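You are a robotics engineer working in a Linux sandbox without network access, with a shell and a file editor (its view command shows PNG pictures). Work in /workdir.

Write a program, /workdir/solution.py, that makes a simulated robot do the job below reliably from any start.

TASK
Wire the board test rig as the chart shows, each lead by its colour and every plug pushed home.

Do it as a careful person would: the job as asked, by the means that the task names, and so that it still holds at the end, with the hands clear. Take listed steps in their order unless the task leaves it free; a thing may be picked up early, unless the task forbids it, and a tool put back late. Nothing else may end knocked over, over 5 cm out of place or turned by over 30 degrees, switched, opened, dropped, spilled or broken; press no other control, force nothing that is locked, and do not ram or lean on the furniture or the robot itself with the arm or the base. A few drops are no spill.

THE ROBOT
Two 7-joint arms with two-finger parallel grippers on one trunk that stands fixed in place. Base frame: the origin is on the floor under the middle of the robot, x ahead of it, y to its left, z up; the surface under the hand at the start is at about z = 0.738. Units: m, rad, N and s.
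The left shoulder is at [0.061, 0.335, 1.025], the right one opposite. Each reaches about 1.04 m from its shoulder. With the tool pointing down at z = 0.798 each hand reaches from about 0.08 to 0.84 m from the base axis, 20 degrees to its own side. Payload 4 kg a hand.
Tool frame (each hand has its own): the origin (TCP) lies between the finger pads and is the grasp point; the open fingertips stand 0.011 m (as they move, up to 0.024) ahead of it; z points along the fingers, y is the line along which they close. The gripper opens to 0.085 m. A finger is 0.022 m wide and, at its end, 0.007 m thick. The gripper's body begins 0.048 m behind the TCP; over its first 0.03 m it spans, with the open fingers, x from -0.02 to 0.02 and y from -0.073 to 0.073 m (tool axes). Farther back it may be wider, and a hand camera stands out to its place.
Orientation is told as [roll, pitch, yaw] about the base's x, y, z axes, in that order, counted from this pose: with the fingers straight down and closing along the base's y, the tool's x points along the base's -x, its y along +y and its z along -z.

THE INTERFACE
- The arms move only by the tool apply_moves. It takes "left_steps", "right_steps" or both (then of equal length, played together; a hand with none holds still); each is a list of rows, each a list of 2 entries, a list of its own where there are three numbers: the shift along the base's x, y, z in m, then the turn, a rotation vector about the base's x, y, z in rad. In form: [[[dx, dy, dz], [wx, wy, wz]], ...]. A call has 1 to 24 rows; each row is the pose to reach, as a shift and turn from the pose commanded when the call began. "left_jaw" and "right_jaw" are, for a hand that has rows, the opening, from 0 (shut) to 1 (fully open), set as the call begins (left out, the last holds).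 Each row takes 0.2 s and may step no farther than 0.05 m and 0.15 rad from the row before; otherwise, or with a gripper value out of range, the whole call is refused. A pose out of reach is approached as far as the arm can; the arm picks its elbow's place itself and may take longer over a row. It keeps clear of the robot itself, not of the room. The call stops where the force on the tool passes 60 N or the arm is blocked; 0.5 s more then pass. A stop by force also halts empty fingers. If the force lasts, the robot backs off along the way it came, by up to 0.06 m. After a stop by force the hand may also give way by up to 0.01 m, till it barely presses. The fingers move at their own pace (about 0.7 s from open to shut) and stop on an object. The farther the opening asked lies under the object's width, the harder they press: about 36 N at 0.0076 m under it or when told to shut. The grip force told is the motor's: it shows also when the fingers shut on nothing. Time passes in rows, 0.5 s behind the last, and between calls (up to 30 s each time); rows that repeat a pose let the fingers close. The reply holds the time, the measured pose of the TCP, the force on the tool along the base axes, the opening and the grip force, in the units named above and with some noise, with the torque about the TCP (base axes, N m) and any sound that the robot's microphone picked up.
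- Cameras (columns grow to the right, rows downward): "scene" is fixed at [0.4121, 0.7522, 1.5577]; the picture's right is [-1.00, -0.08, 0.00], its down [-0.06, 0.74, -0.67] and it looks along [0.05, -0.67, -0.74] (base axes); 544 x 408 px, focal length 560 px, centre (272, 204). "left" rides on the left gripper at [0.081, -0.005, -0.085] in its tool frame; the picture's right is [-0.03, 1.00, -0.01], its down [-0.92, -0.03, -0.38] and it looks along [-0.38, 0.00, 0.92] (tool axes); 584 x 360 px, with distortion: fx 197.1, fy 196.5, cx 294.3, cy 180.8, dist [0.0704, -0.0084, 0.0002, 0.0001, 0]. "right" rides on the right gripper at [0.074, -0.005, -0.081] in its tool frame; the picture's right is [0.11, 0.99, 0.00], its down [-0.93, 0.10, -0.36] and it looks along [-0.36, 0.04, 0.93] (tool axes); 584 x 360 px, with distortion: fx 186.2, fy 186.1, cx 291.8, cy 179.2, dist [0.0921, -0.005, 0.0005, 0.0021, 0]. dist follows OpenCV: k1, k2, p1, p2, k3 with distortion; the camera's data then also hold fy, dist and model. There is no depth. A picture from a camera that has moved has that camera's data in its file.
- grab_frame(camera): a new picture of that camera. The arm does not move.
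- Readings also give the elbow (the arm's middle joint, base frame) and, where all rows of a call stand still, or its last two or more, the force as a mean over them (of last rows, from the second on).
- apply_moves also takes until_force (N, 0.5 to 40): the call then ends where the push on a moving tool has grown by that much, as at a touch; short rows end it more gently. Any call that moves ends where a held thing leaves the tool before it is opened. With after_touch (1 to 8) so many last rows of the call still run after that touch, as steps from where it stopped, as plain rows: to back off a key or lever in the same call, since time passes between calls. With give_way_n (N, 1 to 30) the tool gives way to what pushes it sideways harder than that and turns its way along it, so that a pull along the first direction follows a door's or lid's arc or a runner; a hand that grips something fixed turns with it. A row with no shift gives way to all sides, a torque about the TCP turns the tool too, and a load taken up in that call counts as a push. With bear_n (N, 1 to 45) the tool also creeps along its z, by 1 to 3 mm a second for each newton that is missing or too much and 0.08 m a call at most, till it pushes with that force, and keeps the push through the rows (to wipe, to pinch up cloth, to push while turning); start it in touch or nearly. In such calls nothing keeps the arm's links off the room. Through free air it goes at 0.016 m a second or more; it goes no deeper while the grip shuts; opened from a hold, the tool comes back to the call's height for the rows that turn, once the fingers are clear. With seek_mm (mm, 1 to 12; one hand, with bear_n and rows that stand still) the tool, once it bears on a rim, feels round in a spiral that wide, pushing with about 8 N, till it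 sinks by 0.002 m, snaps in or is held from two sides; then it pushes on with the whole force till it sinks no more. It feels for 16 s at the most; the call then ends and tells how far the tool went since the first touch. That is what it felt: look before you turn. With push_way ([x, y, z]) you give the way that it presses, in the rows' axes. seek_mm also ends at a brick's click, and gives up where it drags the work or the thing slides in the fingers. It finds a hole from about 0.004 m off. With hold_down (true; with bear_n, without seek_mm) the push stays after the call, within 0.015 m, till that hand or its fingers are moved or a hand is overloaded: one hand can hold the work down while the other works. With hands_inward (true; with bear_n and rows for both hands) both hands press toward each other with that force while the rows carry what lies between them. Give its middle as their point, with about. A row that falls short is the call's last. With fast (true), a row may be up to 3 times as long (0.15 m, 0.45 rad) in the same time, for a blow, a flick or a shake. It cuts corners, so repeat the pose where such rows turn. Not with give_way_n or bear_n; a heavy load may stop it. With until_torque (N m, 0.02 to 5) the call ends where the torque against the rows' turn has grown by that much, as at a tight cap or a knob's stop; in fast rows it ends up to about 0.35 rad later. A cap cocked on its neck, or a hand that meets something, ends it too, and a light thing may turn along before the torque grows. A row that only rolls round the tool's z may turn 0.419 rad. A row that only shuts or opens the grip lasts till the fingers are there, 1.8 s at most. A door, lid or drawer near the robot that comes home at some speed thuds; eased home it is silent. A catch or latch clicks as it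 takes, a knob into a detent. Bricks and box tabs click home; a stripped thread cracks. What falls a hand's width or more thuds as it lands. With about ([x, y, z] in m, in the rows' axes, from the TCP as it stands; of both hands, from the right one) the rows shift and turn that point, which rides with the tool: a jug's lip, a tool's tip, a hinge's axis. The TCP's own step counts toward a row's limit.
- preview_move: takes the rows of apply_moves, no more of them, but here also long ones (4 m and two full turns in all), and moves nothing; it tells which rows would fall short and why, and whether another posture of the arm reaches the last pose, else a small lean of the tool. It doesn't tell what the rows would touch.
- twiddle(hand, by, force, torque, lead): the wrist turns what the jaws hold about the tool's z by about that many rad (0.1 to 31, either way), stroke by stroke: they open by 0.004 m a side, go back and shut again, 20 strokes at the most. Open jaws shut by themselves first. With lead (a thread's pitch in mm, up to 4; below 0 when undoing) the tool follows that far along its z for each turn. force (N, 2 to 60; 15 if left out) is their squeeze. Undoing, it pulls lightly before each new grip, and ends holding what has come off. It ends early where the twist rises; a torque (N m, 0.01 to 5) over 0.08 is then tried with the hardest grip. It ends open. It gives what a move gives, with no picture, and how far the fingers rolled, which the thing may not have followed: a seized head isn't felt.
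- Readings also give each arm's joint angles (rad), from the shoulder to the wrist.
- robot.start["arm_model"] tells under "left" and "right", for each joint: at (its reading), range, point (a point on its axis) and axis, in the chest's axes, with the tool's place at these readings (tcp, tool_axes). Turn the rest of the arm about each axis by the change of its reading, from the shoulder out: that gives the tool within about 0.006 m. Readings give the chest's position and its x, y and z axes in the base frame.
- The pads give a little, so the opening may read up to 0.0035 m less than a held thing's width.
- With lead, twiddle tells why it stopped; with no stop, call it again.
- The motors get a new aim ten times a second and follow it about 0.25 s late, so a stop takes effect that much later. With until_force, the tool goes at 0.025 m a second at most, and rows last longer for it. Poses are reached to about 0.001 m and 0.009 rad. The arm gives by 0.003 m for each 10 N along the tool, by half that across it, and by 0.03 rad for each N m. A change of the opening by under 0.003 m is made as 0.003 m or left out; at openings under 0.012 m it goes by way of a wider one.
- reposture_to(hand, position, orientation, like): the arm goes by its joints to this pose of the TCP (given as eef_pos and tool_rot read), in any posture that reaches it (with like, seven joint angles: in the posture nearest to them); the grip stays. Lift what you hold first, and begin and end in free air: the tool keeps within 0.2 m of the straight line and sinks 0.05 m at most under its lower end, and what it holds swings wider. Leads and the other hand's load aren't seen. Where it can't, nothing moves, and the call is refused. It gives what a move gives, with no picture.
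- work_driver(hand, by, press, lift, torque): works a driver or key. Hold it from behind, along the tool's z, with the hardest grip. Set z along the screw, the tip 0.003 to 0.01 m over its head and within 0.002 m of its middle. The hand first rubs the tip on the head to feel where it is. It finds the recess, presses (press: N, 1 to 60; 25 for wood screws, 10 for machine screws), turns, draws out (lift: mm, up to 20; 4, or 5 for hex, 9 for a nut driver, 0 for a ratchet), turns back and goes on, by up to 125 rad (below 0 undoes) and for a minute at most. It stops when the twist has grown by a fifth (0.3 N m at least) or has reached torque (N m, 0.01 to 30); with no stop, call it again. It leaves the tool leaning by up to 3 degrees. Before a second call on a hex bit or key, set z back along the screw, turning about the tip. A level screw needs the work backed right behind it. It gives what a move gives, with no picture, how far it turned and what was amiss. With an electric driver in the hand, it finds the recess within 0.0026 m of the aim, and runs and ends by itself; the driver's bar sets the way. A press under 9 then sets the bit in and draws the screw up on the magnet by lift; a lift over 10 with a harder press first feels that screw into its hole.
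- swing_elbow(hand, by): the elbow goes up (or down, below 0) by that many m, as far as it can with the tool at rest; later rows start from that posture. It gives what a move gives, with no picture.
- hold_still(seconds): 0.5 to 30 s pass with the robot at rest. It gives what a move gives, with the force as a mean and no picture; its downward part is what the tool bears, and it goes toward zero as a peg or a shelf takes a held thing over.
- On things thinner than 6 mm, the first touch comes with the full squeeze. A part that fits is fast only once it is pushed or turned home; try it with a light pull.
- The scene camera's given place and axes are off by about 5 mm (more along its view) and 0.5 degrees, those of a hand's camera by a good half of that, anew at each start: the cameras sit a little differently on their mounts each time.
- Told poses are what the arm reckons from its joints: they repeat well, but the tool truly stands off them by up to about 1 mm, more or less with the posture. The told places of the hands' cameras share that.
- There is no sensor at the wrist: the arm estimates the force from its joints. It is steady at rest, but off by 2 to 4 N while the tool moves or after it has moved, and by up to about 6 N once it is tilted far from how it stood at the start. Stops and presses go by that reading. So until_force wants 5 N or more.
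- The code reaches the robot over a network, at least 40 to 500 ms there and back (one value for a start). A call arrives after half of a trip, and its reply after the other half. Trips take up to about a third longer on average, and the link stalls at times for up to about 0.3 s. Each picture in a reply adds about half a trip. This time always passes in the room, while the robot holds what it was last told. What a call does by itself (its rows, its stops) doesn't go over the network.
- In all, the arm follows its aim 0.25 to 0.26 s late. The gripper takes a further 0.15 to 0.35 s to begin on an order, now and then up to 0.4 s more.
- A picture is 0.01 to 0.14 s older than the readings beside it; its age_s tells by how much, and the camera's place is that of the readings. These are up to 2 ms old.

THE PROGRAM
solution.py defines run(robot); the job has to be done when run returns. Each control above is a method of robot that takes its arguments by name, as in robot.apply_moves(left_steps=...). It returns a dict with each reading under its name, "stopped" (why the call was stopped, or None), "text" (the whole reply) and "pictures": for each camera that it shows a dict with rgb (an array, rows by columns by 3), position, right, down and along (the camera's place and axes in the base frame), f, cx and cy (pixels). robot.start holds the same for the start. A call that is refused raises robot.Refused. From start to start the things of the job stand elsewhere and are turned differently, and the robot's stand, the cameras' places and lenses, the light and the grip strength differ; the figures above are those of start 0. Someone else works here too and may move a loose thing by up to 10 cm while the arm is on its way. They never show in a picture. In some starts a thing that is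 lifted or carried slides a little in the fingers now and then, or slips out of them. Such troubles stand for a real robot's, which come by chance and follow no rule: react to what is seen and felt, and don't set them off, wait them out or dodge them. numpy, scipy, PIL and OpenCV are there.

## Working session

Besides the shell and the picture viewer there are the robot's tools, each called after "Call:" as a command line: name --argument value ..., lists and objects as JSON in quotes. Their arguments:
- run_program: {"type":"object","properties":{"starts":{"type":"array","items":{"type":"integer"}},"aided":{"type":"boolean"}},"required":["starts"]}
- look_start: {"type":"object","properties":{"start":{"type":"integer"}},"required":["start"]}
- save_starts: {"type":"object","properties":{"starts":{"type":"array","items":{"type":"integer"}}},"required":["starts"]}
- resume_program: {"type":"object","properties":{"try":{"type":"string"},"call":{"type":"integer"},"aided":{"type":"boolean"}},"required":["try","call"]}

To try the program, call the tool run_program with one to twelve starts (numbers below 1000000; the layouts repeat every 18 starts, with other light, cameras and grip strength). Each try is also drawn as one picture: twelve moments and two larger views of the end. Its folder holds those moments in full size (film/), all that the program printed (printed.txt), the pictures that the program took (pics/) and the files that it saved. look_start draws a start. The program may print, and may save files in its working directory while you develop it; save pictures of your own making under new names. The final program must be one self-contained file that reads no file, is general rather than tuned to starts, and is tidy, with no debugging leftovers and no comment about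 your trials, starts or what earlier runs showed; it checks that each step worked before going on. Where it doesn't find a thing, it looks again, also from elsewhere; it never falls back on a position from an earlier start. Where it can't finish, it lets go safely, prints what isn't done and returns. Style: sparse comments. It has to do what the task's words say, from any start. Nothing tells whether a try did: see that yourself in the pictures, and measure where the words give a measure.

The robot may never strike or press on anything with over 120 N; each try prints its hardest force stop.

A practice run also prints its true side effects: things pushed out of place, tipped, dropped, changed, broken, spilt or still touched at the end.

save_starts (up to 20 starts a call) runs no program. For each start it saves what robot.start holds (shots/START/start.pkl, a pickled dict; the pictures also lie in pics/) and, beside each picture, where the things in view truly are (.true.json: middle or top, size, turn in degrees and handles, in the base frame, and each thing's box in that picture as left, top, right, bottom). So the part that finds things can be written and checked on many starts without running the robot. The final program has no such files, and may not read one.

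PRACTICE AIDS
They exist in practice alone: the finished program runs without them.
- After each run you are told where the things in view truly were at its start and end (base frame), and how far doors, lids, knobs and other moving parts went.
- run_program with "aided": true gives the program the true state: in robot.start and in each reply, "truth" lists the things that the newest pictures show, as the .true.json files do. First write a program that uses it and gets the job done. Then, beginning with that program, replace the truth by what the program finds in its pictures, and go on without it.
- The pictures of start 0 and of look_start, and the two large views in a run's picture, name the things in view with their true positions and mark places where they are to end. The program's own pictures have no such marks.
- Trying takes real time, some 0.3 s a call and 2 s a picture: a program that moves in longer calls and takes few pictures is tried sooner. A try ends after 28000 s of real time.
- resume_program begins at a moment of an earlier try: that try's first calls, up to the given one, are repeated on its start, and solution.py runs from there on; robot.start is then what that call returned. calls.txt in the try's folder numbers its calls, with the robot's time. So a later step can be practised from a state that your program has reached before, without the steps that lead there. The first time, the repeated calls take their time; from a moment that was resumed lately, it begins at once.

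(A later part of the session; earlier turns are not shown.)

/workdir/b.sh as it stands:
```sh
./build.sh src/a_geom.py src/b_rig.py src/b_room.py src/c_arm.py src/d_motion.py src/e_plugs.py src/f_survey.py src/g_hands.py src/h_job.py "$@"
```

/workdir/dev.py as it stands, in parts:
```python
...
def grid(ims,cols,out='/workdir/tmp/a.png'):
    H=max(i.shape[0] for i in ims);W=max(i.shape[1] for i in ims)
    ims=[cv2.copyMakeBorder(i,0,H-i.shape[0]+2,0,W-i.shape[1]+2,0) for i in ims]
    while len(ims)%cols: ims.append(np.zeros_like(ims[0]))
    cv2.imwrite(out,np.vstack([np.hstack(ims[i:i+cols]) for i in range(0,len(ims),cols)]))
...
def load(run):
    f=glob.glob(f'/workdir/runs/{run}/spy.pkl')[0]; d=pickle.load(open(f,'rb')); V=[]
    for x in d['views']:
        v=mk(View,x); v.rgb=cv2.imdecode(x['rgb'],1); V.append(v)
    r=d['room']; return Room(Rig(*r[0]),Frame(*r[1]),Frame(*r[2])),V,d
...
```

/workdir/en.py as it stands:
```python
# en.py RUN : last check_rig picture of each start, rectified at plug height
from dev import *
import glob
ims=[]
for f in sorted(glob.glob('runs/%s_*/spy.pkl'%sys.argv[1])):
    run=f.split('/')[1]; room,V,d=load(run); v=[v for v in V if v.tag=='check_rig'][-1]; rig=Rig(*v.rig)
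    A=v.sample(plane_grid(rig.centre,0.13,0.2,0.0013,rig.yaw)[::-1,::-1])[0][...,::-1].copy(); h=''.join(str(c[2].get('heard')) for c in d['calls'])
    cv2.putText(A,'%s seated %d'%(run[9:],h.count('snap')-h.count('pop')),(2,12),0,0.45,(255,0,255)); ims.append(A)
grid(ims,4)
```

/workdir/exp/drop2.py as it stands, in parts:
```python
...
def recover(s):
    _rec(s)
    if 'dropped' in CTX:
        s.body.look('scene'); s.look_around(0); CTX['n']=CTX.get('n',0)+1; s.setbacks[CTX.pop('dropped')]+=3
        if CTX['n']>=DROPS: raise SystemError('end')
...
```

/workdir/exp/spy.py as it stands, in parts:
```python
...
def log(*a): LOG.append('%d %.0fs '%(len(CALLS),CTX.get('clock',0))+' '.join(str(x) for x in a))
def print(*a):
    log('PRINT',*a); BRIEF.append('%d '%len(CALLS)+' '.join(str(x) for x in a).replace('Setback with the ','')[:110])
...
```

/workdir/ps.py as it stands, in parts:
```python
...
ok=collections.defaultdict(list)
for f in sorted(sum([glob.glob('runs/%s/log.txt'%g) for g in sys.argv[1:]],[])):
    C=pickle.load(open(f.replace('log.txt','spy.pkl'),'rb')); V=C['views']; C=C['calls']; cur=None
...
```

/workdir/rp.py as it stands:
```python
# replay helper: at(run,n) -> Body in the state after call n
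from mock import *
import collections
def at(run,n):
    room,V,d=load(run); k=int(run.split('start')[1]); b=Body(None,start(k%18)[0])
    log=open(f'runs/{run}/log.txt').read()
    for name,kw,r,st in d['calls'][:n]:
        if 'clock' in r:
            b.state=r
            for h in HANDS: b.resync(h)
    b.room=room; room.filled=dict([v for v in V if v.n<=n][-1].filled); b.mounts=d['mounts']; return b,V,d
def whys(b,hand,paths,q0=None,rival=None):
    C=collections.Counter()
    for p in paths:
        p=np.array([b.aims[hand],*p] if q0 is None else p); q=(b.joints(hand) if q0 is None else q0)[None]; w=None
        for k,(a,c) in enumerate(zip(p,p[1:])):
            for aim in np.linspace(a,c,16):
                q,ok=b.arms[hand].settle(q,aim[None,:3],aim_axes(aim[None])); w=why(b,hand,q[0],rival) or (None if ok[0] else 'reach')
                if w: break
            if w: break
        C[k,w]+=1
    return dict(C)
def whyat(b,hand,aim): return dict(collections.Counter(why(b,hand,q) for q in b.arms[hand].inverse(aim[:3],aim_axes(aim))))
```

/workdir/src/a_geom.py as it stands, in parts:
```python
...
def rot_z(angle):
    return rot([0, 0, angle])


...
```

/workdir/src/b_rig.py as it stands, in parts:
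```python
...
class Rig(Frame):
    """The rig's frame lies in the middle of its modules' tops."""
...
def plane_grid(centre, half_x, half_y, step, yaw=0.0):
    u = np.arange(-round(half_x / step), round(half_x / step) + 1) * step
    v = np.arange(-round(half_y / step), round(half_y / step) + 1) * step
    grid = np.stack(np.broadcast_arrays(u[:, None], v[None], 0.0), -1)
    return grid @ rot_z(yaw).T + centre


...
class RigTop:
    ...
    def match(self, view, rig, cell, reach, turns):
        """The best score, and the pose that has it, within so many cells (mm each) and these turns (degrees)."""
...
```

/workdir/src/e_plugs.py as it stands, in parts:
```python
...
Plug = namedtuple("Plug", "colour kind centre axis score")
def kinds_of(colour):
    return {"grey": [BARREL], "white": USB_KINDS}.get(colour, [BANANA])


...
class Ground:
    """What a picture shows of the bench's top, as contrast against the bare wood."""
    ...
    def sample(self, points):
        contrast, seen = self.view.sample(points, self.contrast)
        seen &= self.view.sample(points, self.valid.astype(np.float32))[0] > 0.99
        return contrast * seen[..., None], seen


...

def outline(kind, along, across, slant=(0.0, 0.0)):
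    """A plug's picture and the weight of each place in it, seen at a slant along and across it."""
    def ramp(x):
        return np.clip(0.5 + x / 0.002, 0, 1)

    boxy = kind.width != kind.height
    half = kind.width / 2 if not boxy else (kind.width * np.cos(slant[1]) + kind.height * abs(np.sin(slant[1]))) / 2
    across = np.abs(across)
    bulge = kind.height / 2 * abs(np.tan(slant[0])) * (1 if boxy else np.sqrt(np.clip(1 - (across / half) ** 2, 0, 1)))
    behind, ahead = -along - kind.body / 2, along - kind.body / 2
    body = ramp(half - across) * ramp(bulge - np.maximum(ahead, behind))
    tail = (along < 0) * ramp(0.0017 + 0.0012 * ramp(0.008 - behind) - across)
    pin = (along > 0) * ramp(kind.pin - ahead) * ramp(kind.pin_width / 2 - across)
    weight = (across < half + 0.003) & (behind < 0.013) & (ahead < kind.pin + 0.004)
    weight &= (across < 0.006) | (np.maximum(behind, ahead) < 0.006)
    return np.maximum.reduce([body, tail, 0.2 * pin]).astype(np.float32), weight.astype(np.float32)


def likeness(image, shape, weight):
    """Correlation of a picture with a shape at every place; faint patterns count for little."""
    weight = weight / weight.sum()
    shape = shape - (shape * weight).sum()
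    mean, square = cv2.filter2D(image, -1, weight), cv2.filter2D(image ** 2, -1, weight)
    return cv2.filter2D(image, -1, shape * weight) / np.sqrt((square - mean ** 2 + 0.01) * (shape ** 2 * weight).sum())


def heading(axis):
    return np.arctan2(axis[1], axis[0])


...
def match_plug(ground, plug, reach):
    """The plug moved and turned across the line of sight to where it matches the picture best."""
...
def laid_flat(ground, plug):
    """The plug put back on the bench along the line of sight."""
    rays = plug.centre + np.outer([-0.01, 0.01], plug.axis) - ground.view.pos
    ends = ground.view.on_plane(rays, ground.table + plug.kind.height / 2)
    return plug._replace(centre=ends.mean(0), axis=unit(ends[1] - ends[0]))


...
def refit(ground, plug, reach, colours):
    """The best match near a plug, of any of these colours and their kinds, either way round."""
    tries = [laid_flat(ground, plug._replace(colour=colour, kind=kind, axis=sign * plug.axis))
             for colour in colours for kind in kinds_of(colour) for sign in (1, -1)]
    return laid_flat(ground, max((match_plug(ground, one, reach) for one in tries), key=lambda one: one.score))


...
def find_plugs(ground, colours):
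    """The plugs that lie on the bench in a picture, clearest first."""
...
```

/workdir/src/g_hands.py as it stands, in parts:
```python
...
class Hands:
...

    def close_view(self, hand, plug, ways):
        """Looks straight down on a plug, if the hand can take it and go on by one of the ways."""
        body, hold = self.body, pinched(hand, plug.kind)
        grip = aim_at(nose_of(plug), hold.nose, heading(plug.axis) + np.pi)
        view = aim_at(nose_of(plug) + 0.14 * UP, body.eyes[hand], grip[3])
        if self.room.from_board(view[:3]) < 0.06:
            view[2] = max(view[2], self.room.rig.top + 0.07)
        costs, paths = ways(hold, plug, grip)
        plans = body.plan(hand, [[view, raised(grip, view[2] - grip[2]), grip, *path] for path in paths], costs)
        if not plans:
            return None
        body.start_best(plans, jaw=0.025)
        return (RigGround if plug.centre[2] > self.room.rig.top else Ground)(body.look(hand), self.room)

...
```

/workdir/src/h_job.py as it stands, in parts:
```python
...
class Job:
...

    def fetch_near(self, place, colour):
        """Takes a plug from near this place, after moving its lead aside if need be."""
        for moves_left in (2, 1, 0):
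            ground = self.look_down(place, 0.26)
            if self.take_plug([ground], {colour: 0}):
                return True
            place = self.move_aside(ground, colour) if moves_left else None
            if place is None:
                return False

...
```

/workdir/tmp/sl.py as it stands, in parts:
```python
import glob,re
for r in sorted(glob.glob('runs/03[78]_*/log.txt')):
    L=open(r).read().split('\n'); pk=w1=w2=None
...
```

View /workdir/tmp/a.png

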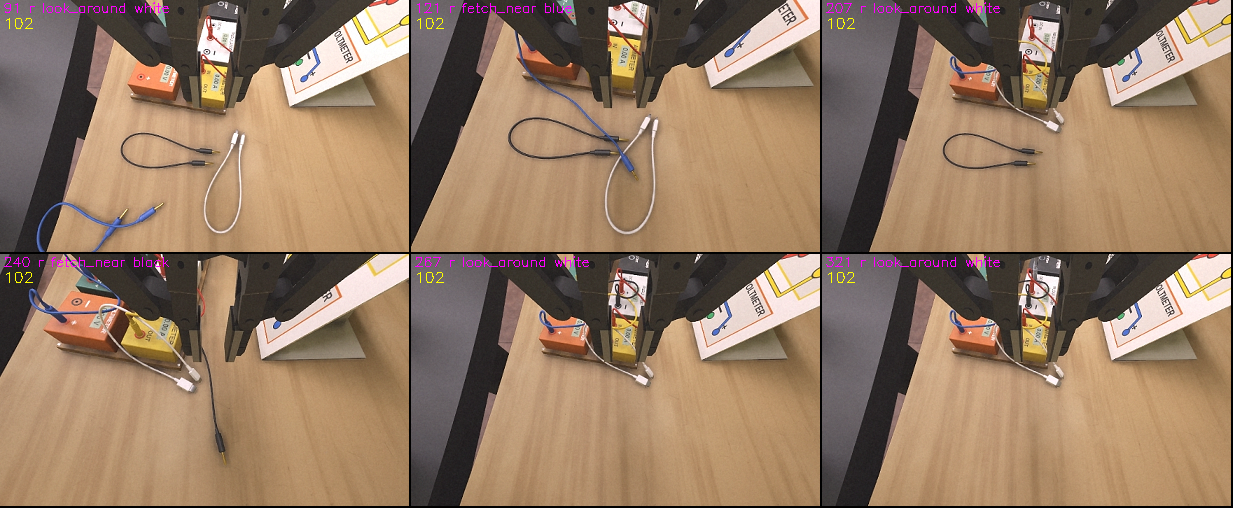

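```bash
cd /workdir && cat > cv.py <<'EOF'
# cv.py GLOB.. : replays white/grey close views: old refit vs new
from rp import *
import glob,re
np.set_printoptions(precision=3,suppress=True,linewidth=200)
def s(p): return '%s%.0f hd%.0f s%.2f'%(p.kind.name,p.kind.width*1e3,np.degrees(heading(p.axis)),p.score)
ims=[];N=0
for f in sorted(sum([glob.glob('runs/%s/log.txt'%g) for g in sys.argv[1:]],[])):
    run=f.split('/')[1]; room,V,d=load(run); room.pale=d['pale']; L=open(f).read().split('\n')
    for i,l in enumerate(L):
        m=re.match(r'(\d+) \S+ +close_view \w+ (white|grey)/(wide|slim|barrel)(\d+) \[(.*?)\] hd(\S+) s',l)
        if not m: continue
        n2=int(L[i+1].split()[0]); vs=[v for v in V if int(m[1])<v.n<=n2 and v.tag=='close_view']
        if not vs: continue
        v=vs[0]; room.rig=Rig(*v.rig); g=Ground(v,room); N+=1
        guess=Plug(m[2],min(kinds_of(m[2]),key=lambda k:abs(k.width*1e3-int(m[4]))),np.array(m[5].split(),float),rot_z(np.radians(float(m[6])))[:,0],1)
        a=refit(g,guess,0.008,[guess.colour]); b=max([a]+[p for p in find_plugs(g,[guess.colour]) if np.linalg.norm(p.centre-guess.centre)<0.015],key=lambda p:p.score)
        rev=max(match_plug(g,laid_flat(g,b._replace(kind=k,axis=-b.axis)),0.008).score for k in kinds_of(b.colour))
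        if a.axis@b.axis<0.99 or b.score-rev<0.035:
            print(run[:3],run[9:],v.n,s(guess)[:-5],'|',s(a),'|',s(b),'rev %.2f'%rev)
            A=v.sample(plane_grid(b.centre,0.05,0.02,0.0005,heading(b.axis))[::-1,::-1])[0][...,::-1].copy(); cv2.putText(A,'%s %d'%(run[9:],v.n),(2,10),0,0.35,(255,0,255)); ims.append(A)
print(N); grid(ims,14)
EOF
python3 cv.py '04[3-6]_*'
```

```text
043 87 93 wide8 hd56  | wide8 hd55 s0.86 | wide8 hd55 s0.86 rev 0.83
043 88 93 wide8 hd67  | wide8 hd67 s0.86 | wide8 hd67 s0.86 rev 0.83
043 94 218 wide8 hd115  | wide8 hd117 s0.86 | wide8 hd117 s0.86 rev 0.84
043 96 133 wide8 hd85  | wide8 hd85 s0.84 | wide8 hd85 s0.84 rev 0.83
043 97 44 wide8 hd102  | wide8 hd104 s0.85 | wide8 hd104 s0.85 rev 0.85
043 98 488 wide8 hd124  | wide8 hd125 s0.85 | wide8 hd125 s0.85 rev 0.84
043 98 542 wide8 hd-38  | wide8 hd-38 s0.80 | wide8 hd-38 s0.81 rev 0.79
044 10 38 slim6 hd70  | wide8 hd72 s0.86 | wide8 hd72 s0.86 rev 0.84
044 19 94 wide8 hd62  | wide8 hd-116 s0.86 | wide8 hd-116 s0.86 rev 0.85
044 23 40 slim6 hd108  | wide8 hd-70 s0.87 | wide8 hd-70 s0.87 rev 0.87
044 23 43 wide8 hd-70  | wide8 hd110 s0.85 | wide8 hd110 s0.85 rev 0.84
045 100 39 wide8 hd70  | wide8 hd71 s0.85 | wide8 hd73 s0.85 rev 0.83
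045 111 345 barrel10 hd-87  | barrel10 hd-78 s-64.54 | barrel10 hd-78 s-64.54 rev -64.54
045 111 348 barrel10 hd93  | barrel10 hd102 s-64.54 | barrel10 hd102 s-64.54 rev -64.54
045 111 485 barrel10 hd108  | barrel10 hd-81 s-11.13 | barrel10 hd-81 s-11.13 rev -10.07
045 111 488 barrel10 hd-80  | barrel10 hd-71 s-5.88 | barrel10 hd-71 s-5.88 rev -4.46
045 111 501 barrel10 hd-86  | barrel10 hd-77 s-64.54 | barrel10 hd-77 s-64.54 rev -64.54
045 111 504 barrel10 hd94  | barrel10 hd103 s-64.54 | barrel10 hd103 s-64.54 rev -64.54
045 111 548 barrel10 hd-87  | barrel10 hd-78 s-64.54 | barrel10 hd-78 s-64.54 rev -64.54
045 111 551 barrel10 hd93  | barrel10 hd102 s-64.54 | barrel10 hd102 s-64.54 rev -64.54
045 111 588 barrel10 hd-72  | barrel10 hd105 s-7.10 | barrel10 hd105 s-7.10 rev -6.09
045 111 591 barrel10 hd105  | barrel10 hd-66 s-10.50 | barrel10 hd-66 s-10.50 rev -7.99
045 111 593 barrel10 hd108  | barrel10 hd-63 s-12.65 | barrel10 hd-63 s-12.65 rev -8.43
045 111 596 barrel10 hd-63  | barrel10 hd120 s-6.45 | barrel10 hd120 s-6.45 rev -6.19
045 111 609 barrel10 hd-87  | barrel10 hd-78 s-64.54 | barrel10 hd-78 s-64.54 rev -64.54
045 111 612 barrel10 hd93  | barrel10 hd102 s-64.54 | barrel10 hd102 s-64.54 rev -64.54
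045 111 649 barrel10 hd-71  | barrel10 hd106 s-7.10 | barrel10 hd106 s-7.10 rev -6.38
045 111 652 barrel10 hd106  | barrel10 hd-73 s-12.09 | barrel10 hd-73 s-12.09 rev -9.24
045 111 654 barrel10 hd108  | barrel10 hd-81 s-11.14 | barrel10 hd-81 s-11.14 rev -8.92
045 111 657 barrel10 hd-80  | barrel10 hd-71 s-6.03 | barrel10 hd-71 s-6.03 rev -4.37
045 111 670 barrel10 hd-87  | barrel10 hd-78 s-64.54 | barrel10 hd-78 s-64.54 rev -64.54
045 111 673 barrel10 hd93  | barrel10 hd102 s-64.54 | barrel10 hd102 s-64.54 rev -64.54
045 111 723 barrel10 hd-86  | barrel10 hd-77 s-64.54 | barrel10 hd-77 s-64.54 rev -64.54
045 111 726 barrel10 hd94  | barrel10 hd103 s-64.54 | barrel10 hd103 s-64.54 rev -64.54
045 111 763 barrel10 hd108  | barrel10 hd108 s-11.92 | barrel10 hd108 s-11.92 rev -10.66
045 111 766 barrel10 hd-77  | barrel10 hd-68 s-7.54 | barrel10 hd-68 s-7.54 rev -5.08
045 111 768 barrel10 hd-72  | barrel10 hd99 s-6.37 | barrel10 hd99 s-6.37 rev -5.48
045 111 785 barrel10 hd-86  | barrel10 hd-77 s-64.54 | barrel10 hd-77 s-64.54 rev -64.54
045 111 788 barrel10 hd94  | barrel10 hd103 s-64.54 | barrel10 hd103 s-64.54 rev -64.54
045 111 830 barrel10 hd-72  | barrel10 hd99 s-6.32 | barrel10 hd99 s-6.32 rev -5.87
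045 111 847 barrel10 hd-86  | barrel10 hd-77 s-64.54 | barrel10 hd-77 s-64.54 rev -64.54
045 111 850 barrel10 hd94  | barrel10 hd103 s-64.54 | barrel10 hd103 s-64.54 rev -64.54
045 111 894 barrel10 hd-87  | barrel10 hd-78 s-64.54 | barrel10 hd-78 s-64.54 rev -64.54
045 111 897 barrel10 hd93  | barrel10 hd102 s-64.54 | barrel10 hd102 s-64.54 rev -64.54
045 111 934 barrel10 hd-72  | barrel10 hd-81 s-5.85 | barrel10 hd-81 s-5.85 rev -5.40
045 111 947 barrel10 hd-87  | barrel10 hd-78 s-64.54 | barrel10 hd-78 s-64.54 rev -64.54
045 111 950 barrel10 hd93  | barrel10 hd102 s-64.54 | barrel10 hd102 s-64.54 rev -64.54
045 111 989 barrel10 hd108  | barrel10 hd-81 s-10.39 | barrel10 hd-81 s-10.39 rev -10.10
045 111 992 barrel10 hd-81  | barrel10 hd-72 s-6.36 | barrel10 hd-72 s-6.36 rev -4.41
045 111 1005 barrel10 hd-145  | barrel10 hd-148 s-63.54 | barrel10 hd-148 s-63.54 rev -63.54
045 116 347 slim6 hd122  | wide8 hd-52 s0.84 | wide8 hd-52 s0.84 rev 0.82
045 116 500 slim6 hd121  | wide8 hd127 s0.84 | wide8 hd127 s0.84 rev 0.83
045 116 593 slim6 hd120  | wide8 hd129 s0.77 | wide8 hd128 s0.82 rev 0.84
045 86 310 barrel10 hd-91  | barrel10 hd-82 s-63.64 | barrel10 hd-82 s-63.64 rev -63.64
045 86 313 barrel10 hd89  | barrel10 hd98 s-63.64 | barrel10 hd98 s-63.64 rev -63.64
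045 86 321 barrel10 hd3  | barrel10 hd-3 s-8.61 | barrel10 hd-3 s-8.61 rev -6.78
045 86 468 barrel10 hd-59  | barrel10 hd-50 s-9.17 | barrel10 hd-50 s-9.17 rev -6.78
045 86 490 barrel10 hd-53  | barrel10 hd136 s-7.39 | barrel10 hd136 s-7.39 rev -6.42
045 86 493 barrel10 hd136  | barrel10 hd-53 s-7.91 | barrel10 hd-53 s-7.91 rev -5.66
045 86 495 barrel10 hd-5  | barrel10 hd-14 s-13.28 | barrel10 hd-14 s-13.28 rev -9.84
045 86 509 barrel10 hd137  | barrel10 hd-52 s-7.74 | barrel10 hd-52 s-7.74 rev -4.78
045 86 553 barrel10 hd129  | barrel10 hd-60 s-8.27 | barrel10 hd-60 s-8.27 rev -8.05
045 86 556 barrel10 hd-60  | barrel10 hd111 s-7.13 | barrel10 hd111 s-7.13 rev -7.13
045 86 559 barrel10 hd122  | barrel10 hd-64 s-5.38 | barrel10 hd-64 s-5.38 rev -5.30
045 86 562 barrel10 hd-65  | barrel10 hd-71 s-8.56 | barrel10 hd-71 s-8.56 rev -8.13
045 86 578 barrel10 hd-91  | barrel10 hd-82 s-63.64 | barrel10 hd-82 s-63.64 rev -63.64
045 86 581 barrel10 hd89  | barrel10 hd98 s-63.64 | barrel10 hd98 s-63.64 rev -63.64
045 86 606 barrel10 hd138  | barrel10 hd-51 s-7.67 | barrel10 hd-51 s-7.67 rev -5.51
045 86 609 barrel10 hd-51  | barrel10 hd120 s-6.38 | barrel10 hd120 s-6.38 rev -4.49
045 86 620 barrel10 hd168  | barrel10 hd-3 s-13.50 | barrel10 hd-3 s-13.50 rev -9.60
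045 86 649 barrel10 hd-50  | barrel10 hd-41 s-11.65 | barrel10 hd-41 s-11.65 rev -4.17
045 86 671 barrel10 hd50  | barrel10 hd56 s-62.64 | barrel10 hd56 s-62.64 rev -62.64
045 86 679 barrel10 hd-52  | barrel10 hd-43 s-8.19 | barrel10 hd-43 s-8.19 rev -7.56
045 86 684 barrel10 hd177  | barrel10 hd6 s-11.41 | barrel10 hd6 s-11.41 rev -9.06
045 86 708 barrel10 hd46  | barrel10 hd40 s-62.64 | barrel10 hd40 s-62.64 rev -62.64
045 86 716 barrel10 hd-52  | barrel10 hd-61 s-6.80 | barrel10 hd-61 s-6.80 rev -5.62
045 86 721 barrel10 hd176  | barrel10 hd172 s-13.54 | barrel10 hd172 s-13.54 rev -12.18
045 86 761 barrel10 hd120  | barrel10 hd125 s-8.76 | barrel10 hd125 s-8.76 rev -8.25
045 86 764 barrel10 hd-50  | barrel10 hd121 s-6.02 | barrel10 hd121 s-6.02 rev -5.02
045 86 789 barrel10 hd-176  | barrel10 hd-5 s0.55 | barrel10 hd-177 s0.87 rev 0.65
045 86 804 barrel10 hd49  | barrel10 hd58 s-62.64 | barrel10 hd58 s-62.64 rev -62.64
045 86 818 barrel10 hd-27  | barrel10 hd-26 s-6.99 | barrel10 hd-26 s-6.99 rev -6.54
045 86 823 barrel10 hd121  | barrel10 hd-68 s-4.90 | barrel10 hd-68 s-4.90 rev -4.89
045 86 826 barrel10 hd-68  | barrel10 hd-74 s-5.23 | barrel10 hd-74 s-5.23 rev -4.64
045 86 846 barrel10 hd49  | barrel10 hd52 s-62.64 | barrel10 hd52 s-62.64 rev -62.64
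045 86 855 barrel10 hd0  | barrel10 hd0 s-12.20 | barrel10 hd0 s-12.20 rev -11.38
045 86 857 barrel10 hd-23  | barrel10 hd-25 s-6.86 | barrel10 hd-25 s-6.86 rev -6.56
045 86 862 barrel10 hd121  | barrel10 hd-61 s-4.92 | barrel10 hd-61 s-4.92 rev -4.37
045 86 885 barrel10 hd50  | barrel10 hd50 s-62.64 | barrel10 hd50 s-62.64 rev -62.64
045 86 894 barrel10 hd2  | barrel10 hd-7 s-10.83 | barrel10 hd-7 s-10.83 rev -5.66
045 86 898 barrel10 hd174  | barrel10 hd-177 s-13.00 | barrel10 hd-177 s-13.00 rev -8.37
045 86 905 barrel10 hd-57  | barrel10 hd132 s-5.02 | barrel10 hd132 s-5.02 rev -4.69
045 86 908 barrel10 hd132  | barrel10 hd-57 s-8.05 | barrel10 hd-57 s-8.05 rev -5.20
045 86 929 barrel10 hd-91  | barrel10 hd-82 s-63.64 | barrel10 hd-82 s-63.64 rev -63.64
045 86 932 barrel10 hd89  | barrel10 hd98 s-63.64 | barrel10 hd98 s-63.64 rev -63.64
045 86 936 barrel10 hd48  | barrel10 hd45 s-62.64 | barrel10 hd45 s-62.64 rev -62.64
045 86 946 barrel10 hd3  | barrel10 hd-6 s-9.11 | barrel10 hd-6 s-9.11 rev -5.69
045 86 953 barrel10 hd120  | barrel10 hd-60 s-5.84 | barrel10 hd-60 s-5.84 rev -4.32
045 86 956 barrel10 hd-60  | barrel10 hd-60 s-3.96 | barrel10 hd-60 s-3.96 rev -3.53
045 86 976 barrel10 hd-91  | barrel10 hd-82 s-63.64 | barrel10 hd-82 s-63.64 rev -63.64
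045 86 979 barrel10 hd89  | barrel10 hd98 s-63.64 | barrel10 hd98 s-63.64 rev -63.64
045 86 987 barrel10 hd1  | barrel10 hd10 s-16.92 | barrel10 hd10 s-16.92 rev -9.63
045 86 991 barrel10 hd-53  | barrel10 hd-59 s-5.76 | barrel10 hd-59 s-5.76 rev -5.71
045 86 1011 barrel10 hd46  | barrel10 hd55 s-62.64 | barrel10 hd55 s-62.64 rev -62.64
045 91 38 wide8 hd62  | wide8 hd-116 s0.84 | wide8 hd-116 s0.84 rev 0.85
045 95 435 slim6 hd-77  | wide16 hd-68 s-61.37 | wide16 hd-68 s-61.37 rev -61.37
045 95 438 slim6 hd103  | wide16 hd112 s-61.37 | wide16 hd112 s-61.37 rev -61.37
045 95 506 slim6 hd80  | slim6 hd83 s0.64 | slim6 hd83 s0.64 rev 0.64
045 95 562 slim6 hd80  | slim6 hd83 s0.61 | slim6 hd83 s0.61 rev 0.63
045 95 699 slim6 hd-77  | wide16 hd-68 s-61.37 | wide16 hd-68 s-61.37 rev -61.37
045 95 702 slim6 hd103  | wide16 hd112 s-61.37 | wide16 hd112 s-61.37 rev -61.37
045 95 825 slim6 hd-78  | wide16 hd-69 s-61.37 | wide16 hd-69 s-61.37 rev -61.37
045 95 828 slim6 hd102  | wide16 hd111 s-61.37 | wide16 hd111 s-61.37 rev -61.37
045 95 890 slim6 hd-77  | wide16 hd-68 s-61.37 | wide16 hd-68 s-61.37 rev -61.37
045 95 893 slim6 hd103  | wide16 hd112 s-61.37 | wide16 hd112 s-61.37 rev -61.37
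046 102 326 slim6 hd112  | wide16 hd121 s0.63 | slim12 hd-43 s0.89 rev 0.66
046 102 635 slim6 hd111  | wide16 hd120 s0.62 | slim12 hd-43 s0.89 rev 0.67
046 102 656 slim6 hd111  | wide16 hd120 s0.63 | slim12 hd-43 s0.88 rev 0.67
046 105 115 wide8 hd55  | wide8 hd55 s0.84 | wide8 hd55 s0.84 rev 0.85
046 112 249 wide8 hd116  | wide8 hd117 s0.84 | wide8 hd117 s0.84 rev 0.86
046 90 35 wide8 hd56  | wide8 hd58 s0.84 | wide8 hd58 s0.85 rev 0.82
046 92 162 wide8 hd122  | wide8 hd122 s0.88 | wide8 hd122 s0.88 rev 0.85
259
```

View /workdir/tmp/a.png

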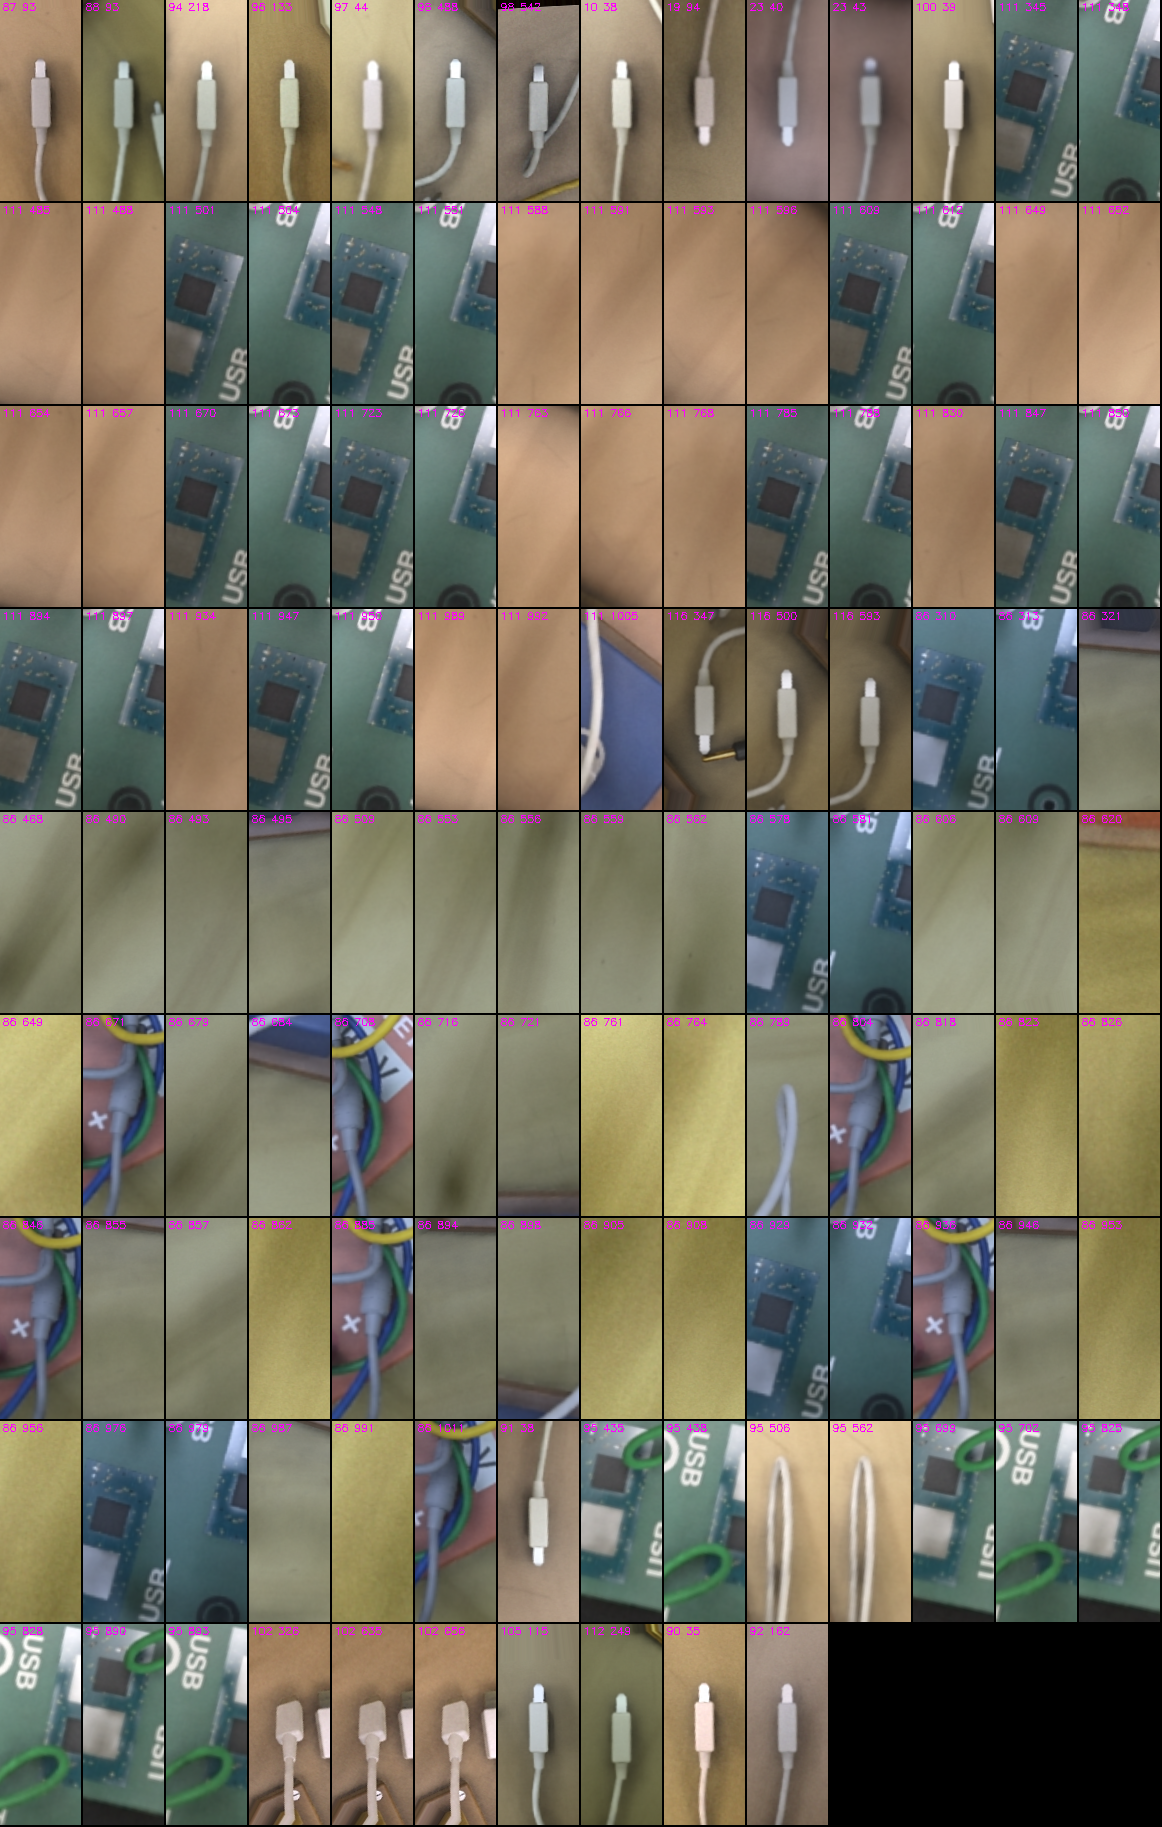

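```bash
cd /workdir; cat > tmp/t.py <<'EOF'
from rp import *
import glob,re,os,e_plugs
if not os.path.exists('tmp/cv.pkl'):
  cases=[]
  for f in sorted(glob.glob('runs/04[3-6]_*/log.txt')+glob.glob('runs/03[78]_*/log.txt')):
    run=f.split('/')[1]; room,V,d=load(run); room.pale=d['pale']; L=open(f).read().split('\n')
    for i,l in enumerate(L):
        m=re.match(r'(\d+) \S+ +pick \w+ (white|grey)/(wide|slim|barrel)(\d+) \[(.*?)\] hd(\S+) s(\S+)',l)
        if not m or 'PRINT' in L[i+1]+L[i+2] or float(m[7])<0.7: continue
        p=Plug(m[2],min(kinds_of(m[2]),key=lambda k:abs(k.width*1e3-int(m[4]))),np.array(m[5].split(),float),rot_z(np.radians(float(m[6])))[:,0],1)
        v=[v for v in V if v.n<=int(m[1]) and v.tag=='close_view'][-1]; o=[u for u in V if u.n<v.n and u.camera==v.camera and u.tag in('look_around','fetch_near')][-1]
        cases.append((run,v.n,o.n,p))
  pickle.dump(cases,open('tmp/cv.pkl','wb'))
cases=pickle.load(open('tmp/cv.pkl','rb'))
src=open('src/e_plugs.py').read(); base=src[src.index('def outline'):src.index('def likeness')]
variants={'old':base,
 'pin.6':base.replace('0.2 * pin','(0.6 if boxy else 0.2) * pin'),
 'long':base.replace('(behind < 0.013) & (ahead < kind.pin + 0.004)','(behind < 0.018) & (ahead < 0.021)'),
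 'pin.6long':base.replace('0.2 * pin','(0.6 if boxy else 0.2) * pin').replace('(behind < 0.013) & (ahead < kind.pin + 0.004)','(behind < 0.018) & (ahead < 0.021)'),
 'edge.8':base.replace('0.2 * pin','(0.8 if kind.width < kind.height else 0.2) * pin').replace('(behind < 0.013) & (ahead < kind.pin + 0.004)','(behind < 0.016) & (ahead < 0.021)'),
}
R=collections.defaultdict(list); last=None
for run,n,on,p in cases:
    if run!=last: room,V,d=load(run); room.pale=d['pale']; last=run
    for w,k in (('close',n),('far',on)):
        v=[v for v in V if v.n==k][0]; room.rig=Rig(*v.rig); g=Ground(v,room)
        for name,s in variants.items():
            exec(s,e_plugs.__dict__)
            a,b=[max(match_plug(g,laid_flat(g,p._replace(kind=k,axis=sg*p.axis)),0.006).score for k in kinds_of(p.colour)) for sg in (1,-1)]
            if a>0.4: R[w,'%s%.0f'%(p.kind.name,p.kind.width*1e3),name].append((a,a-b))
for key in sorted({k[:2] for k in R}):
    print(*key,len(R[(*key,'old')]),' | '.join('%s s%.2f/%.2f m%.2f/%.2f'%(name,*np.percentile(R[(*key,name)],[0,50],axis=0).T.ravel()) for name in variants))
EOF
PYTHONPATH=$PYTHONPATH:.:src python3 tmp/t.py | sed 's/0\././g'
```

```text
Traceback (most recent call last):
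  File "/workdir/tmp/t.py", line 6, in <module>
    run=f.split('/')[1]; room,V,d=load(run); room.pale=d['pale']; L=open(f).read().split('\n')
                                                       ~^^^^^^^^
KeyError: 'pale'
```

```bash
cd /workdir && cat b.sh && wc -l src/*.py
```

```text
./build.sh src/a_geom.py src/b_rig.py src/b_room.py src/c_arm.py src/d_motion.py src/e_plugs.py src/f_survey.py src/g_hands.py src/h_job.py "$@"
   118 src/a_geom.py
   206 src/b_rig.py
   125 src/b_room.py
    69 src/c_arm.py
   379 src/d_motion.py
   263 src/e_plugs.py
    94 src/f_survey.py
   450 src/g_hands.py
   324 src/h_job.py
  2028 total
```

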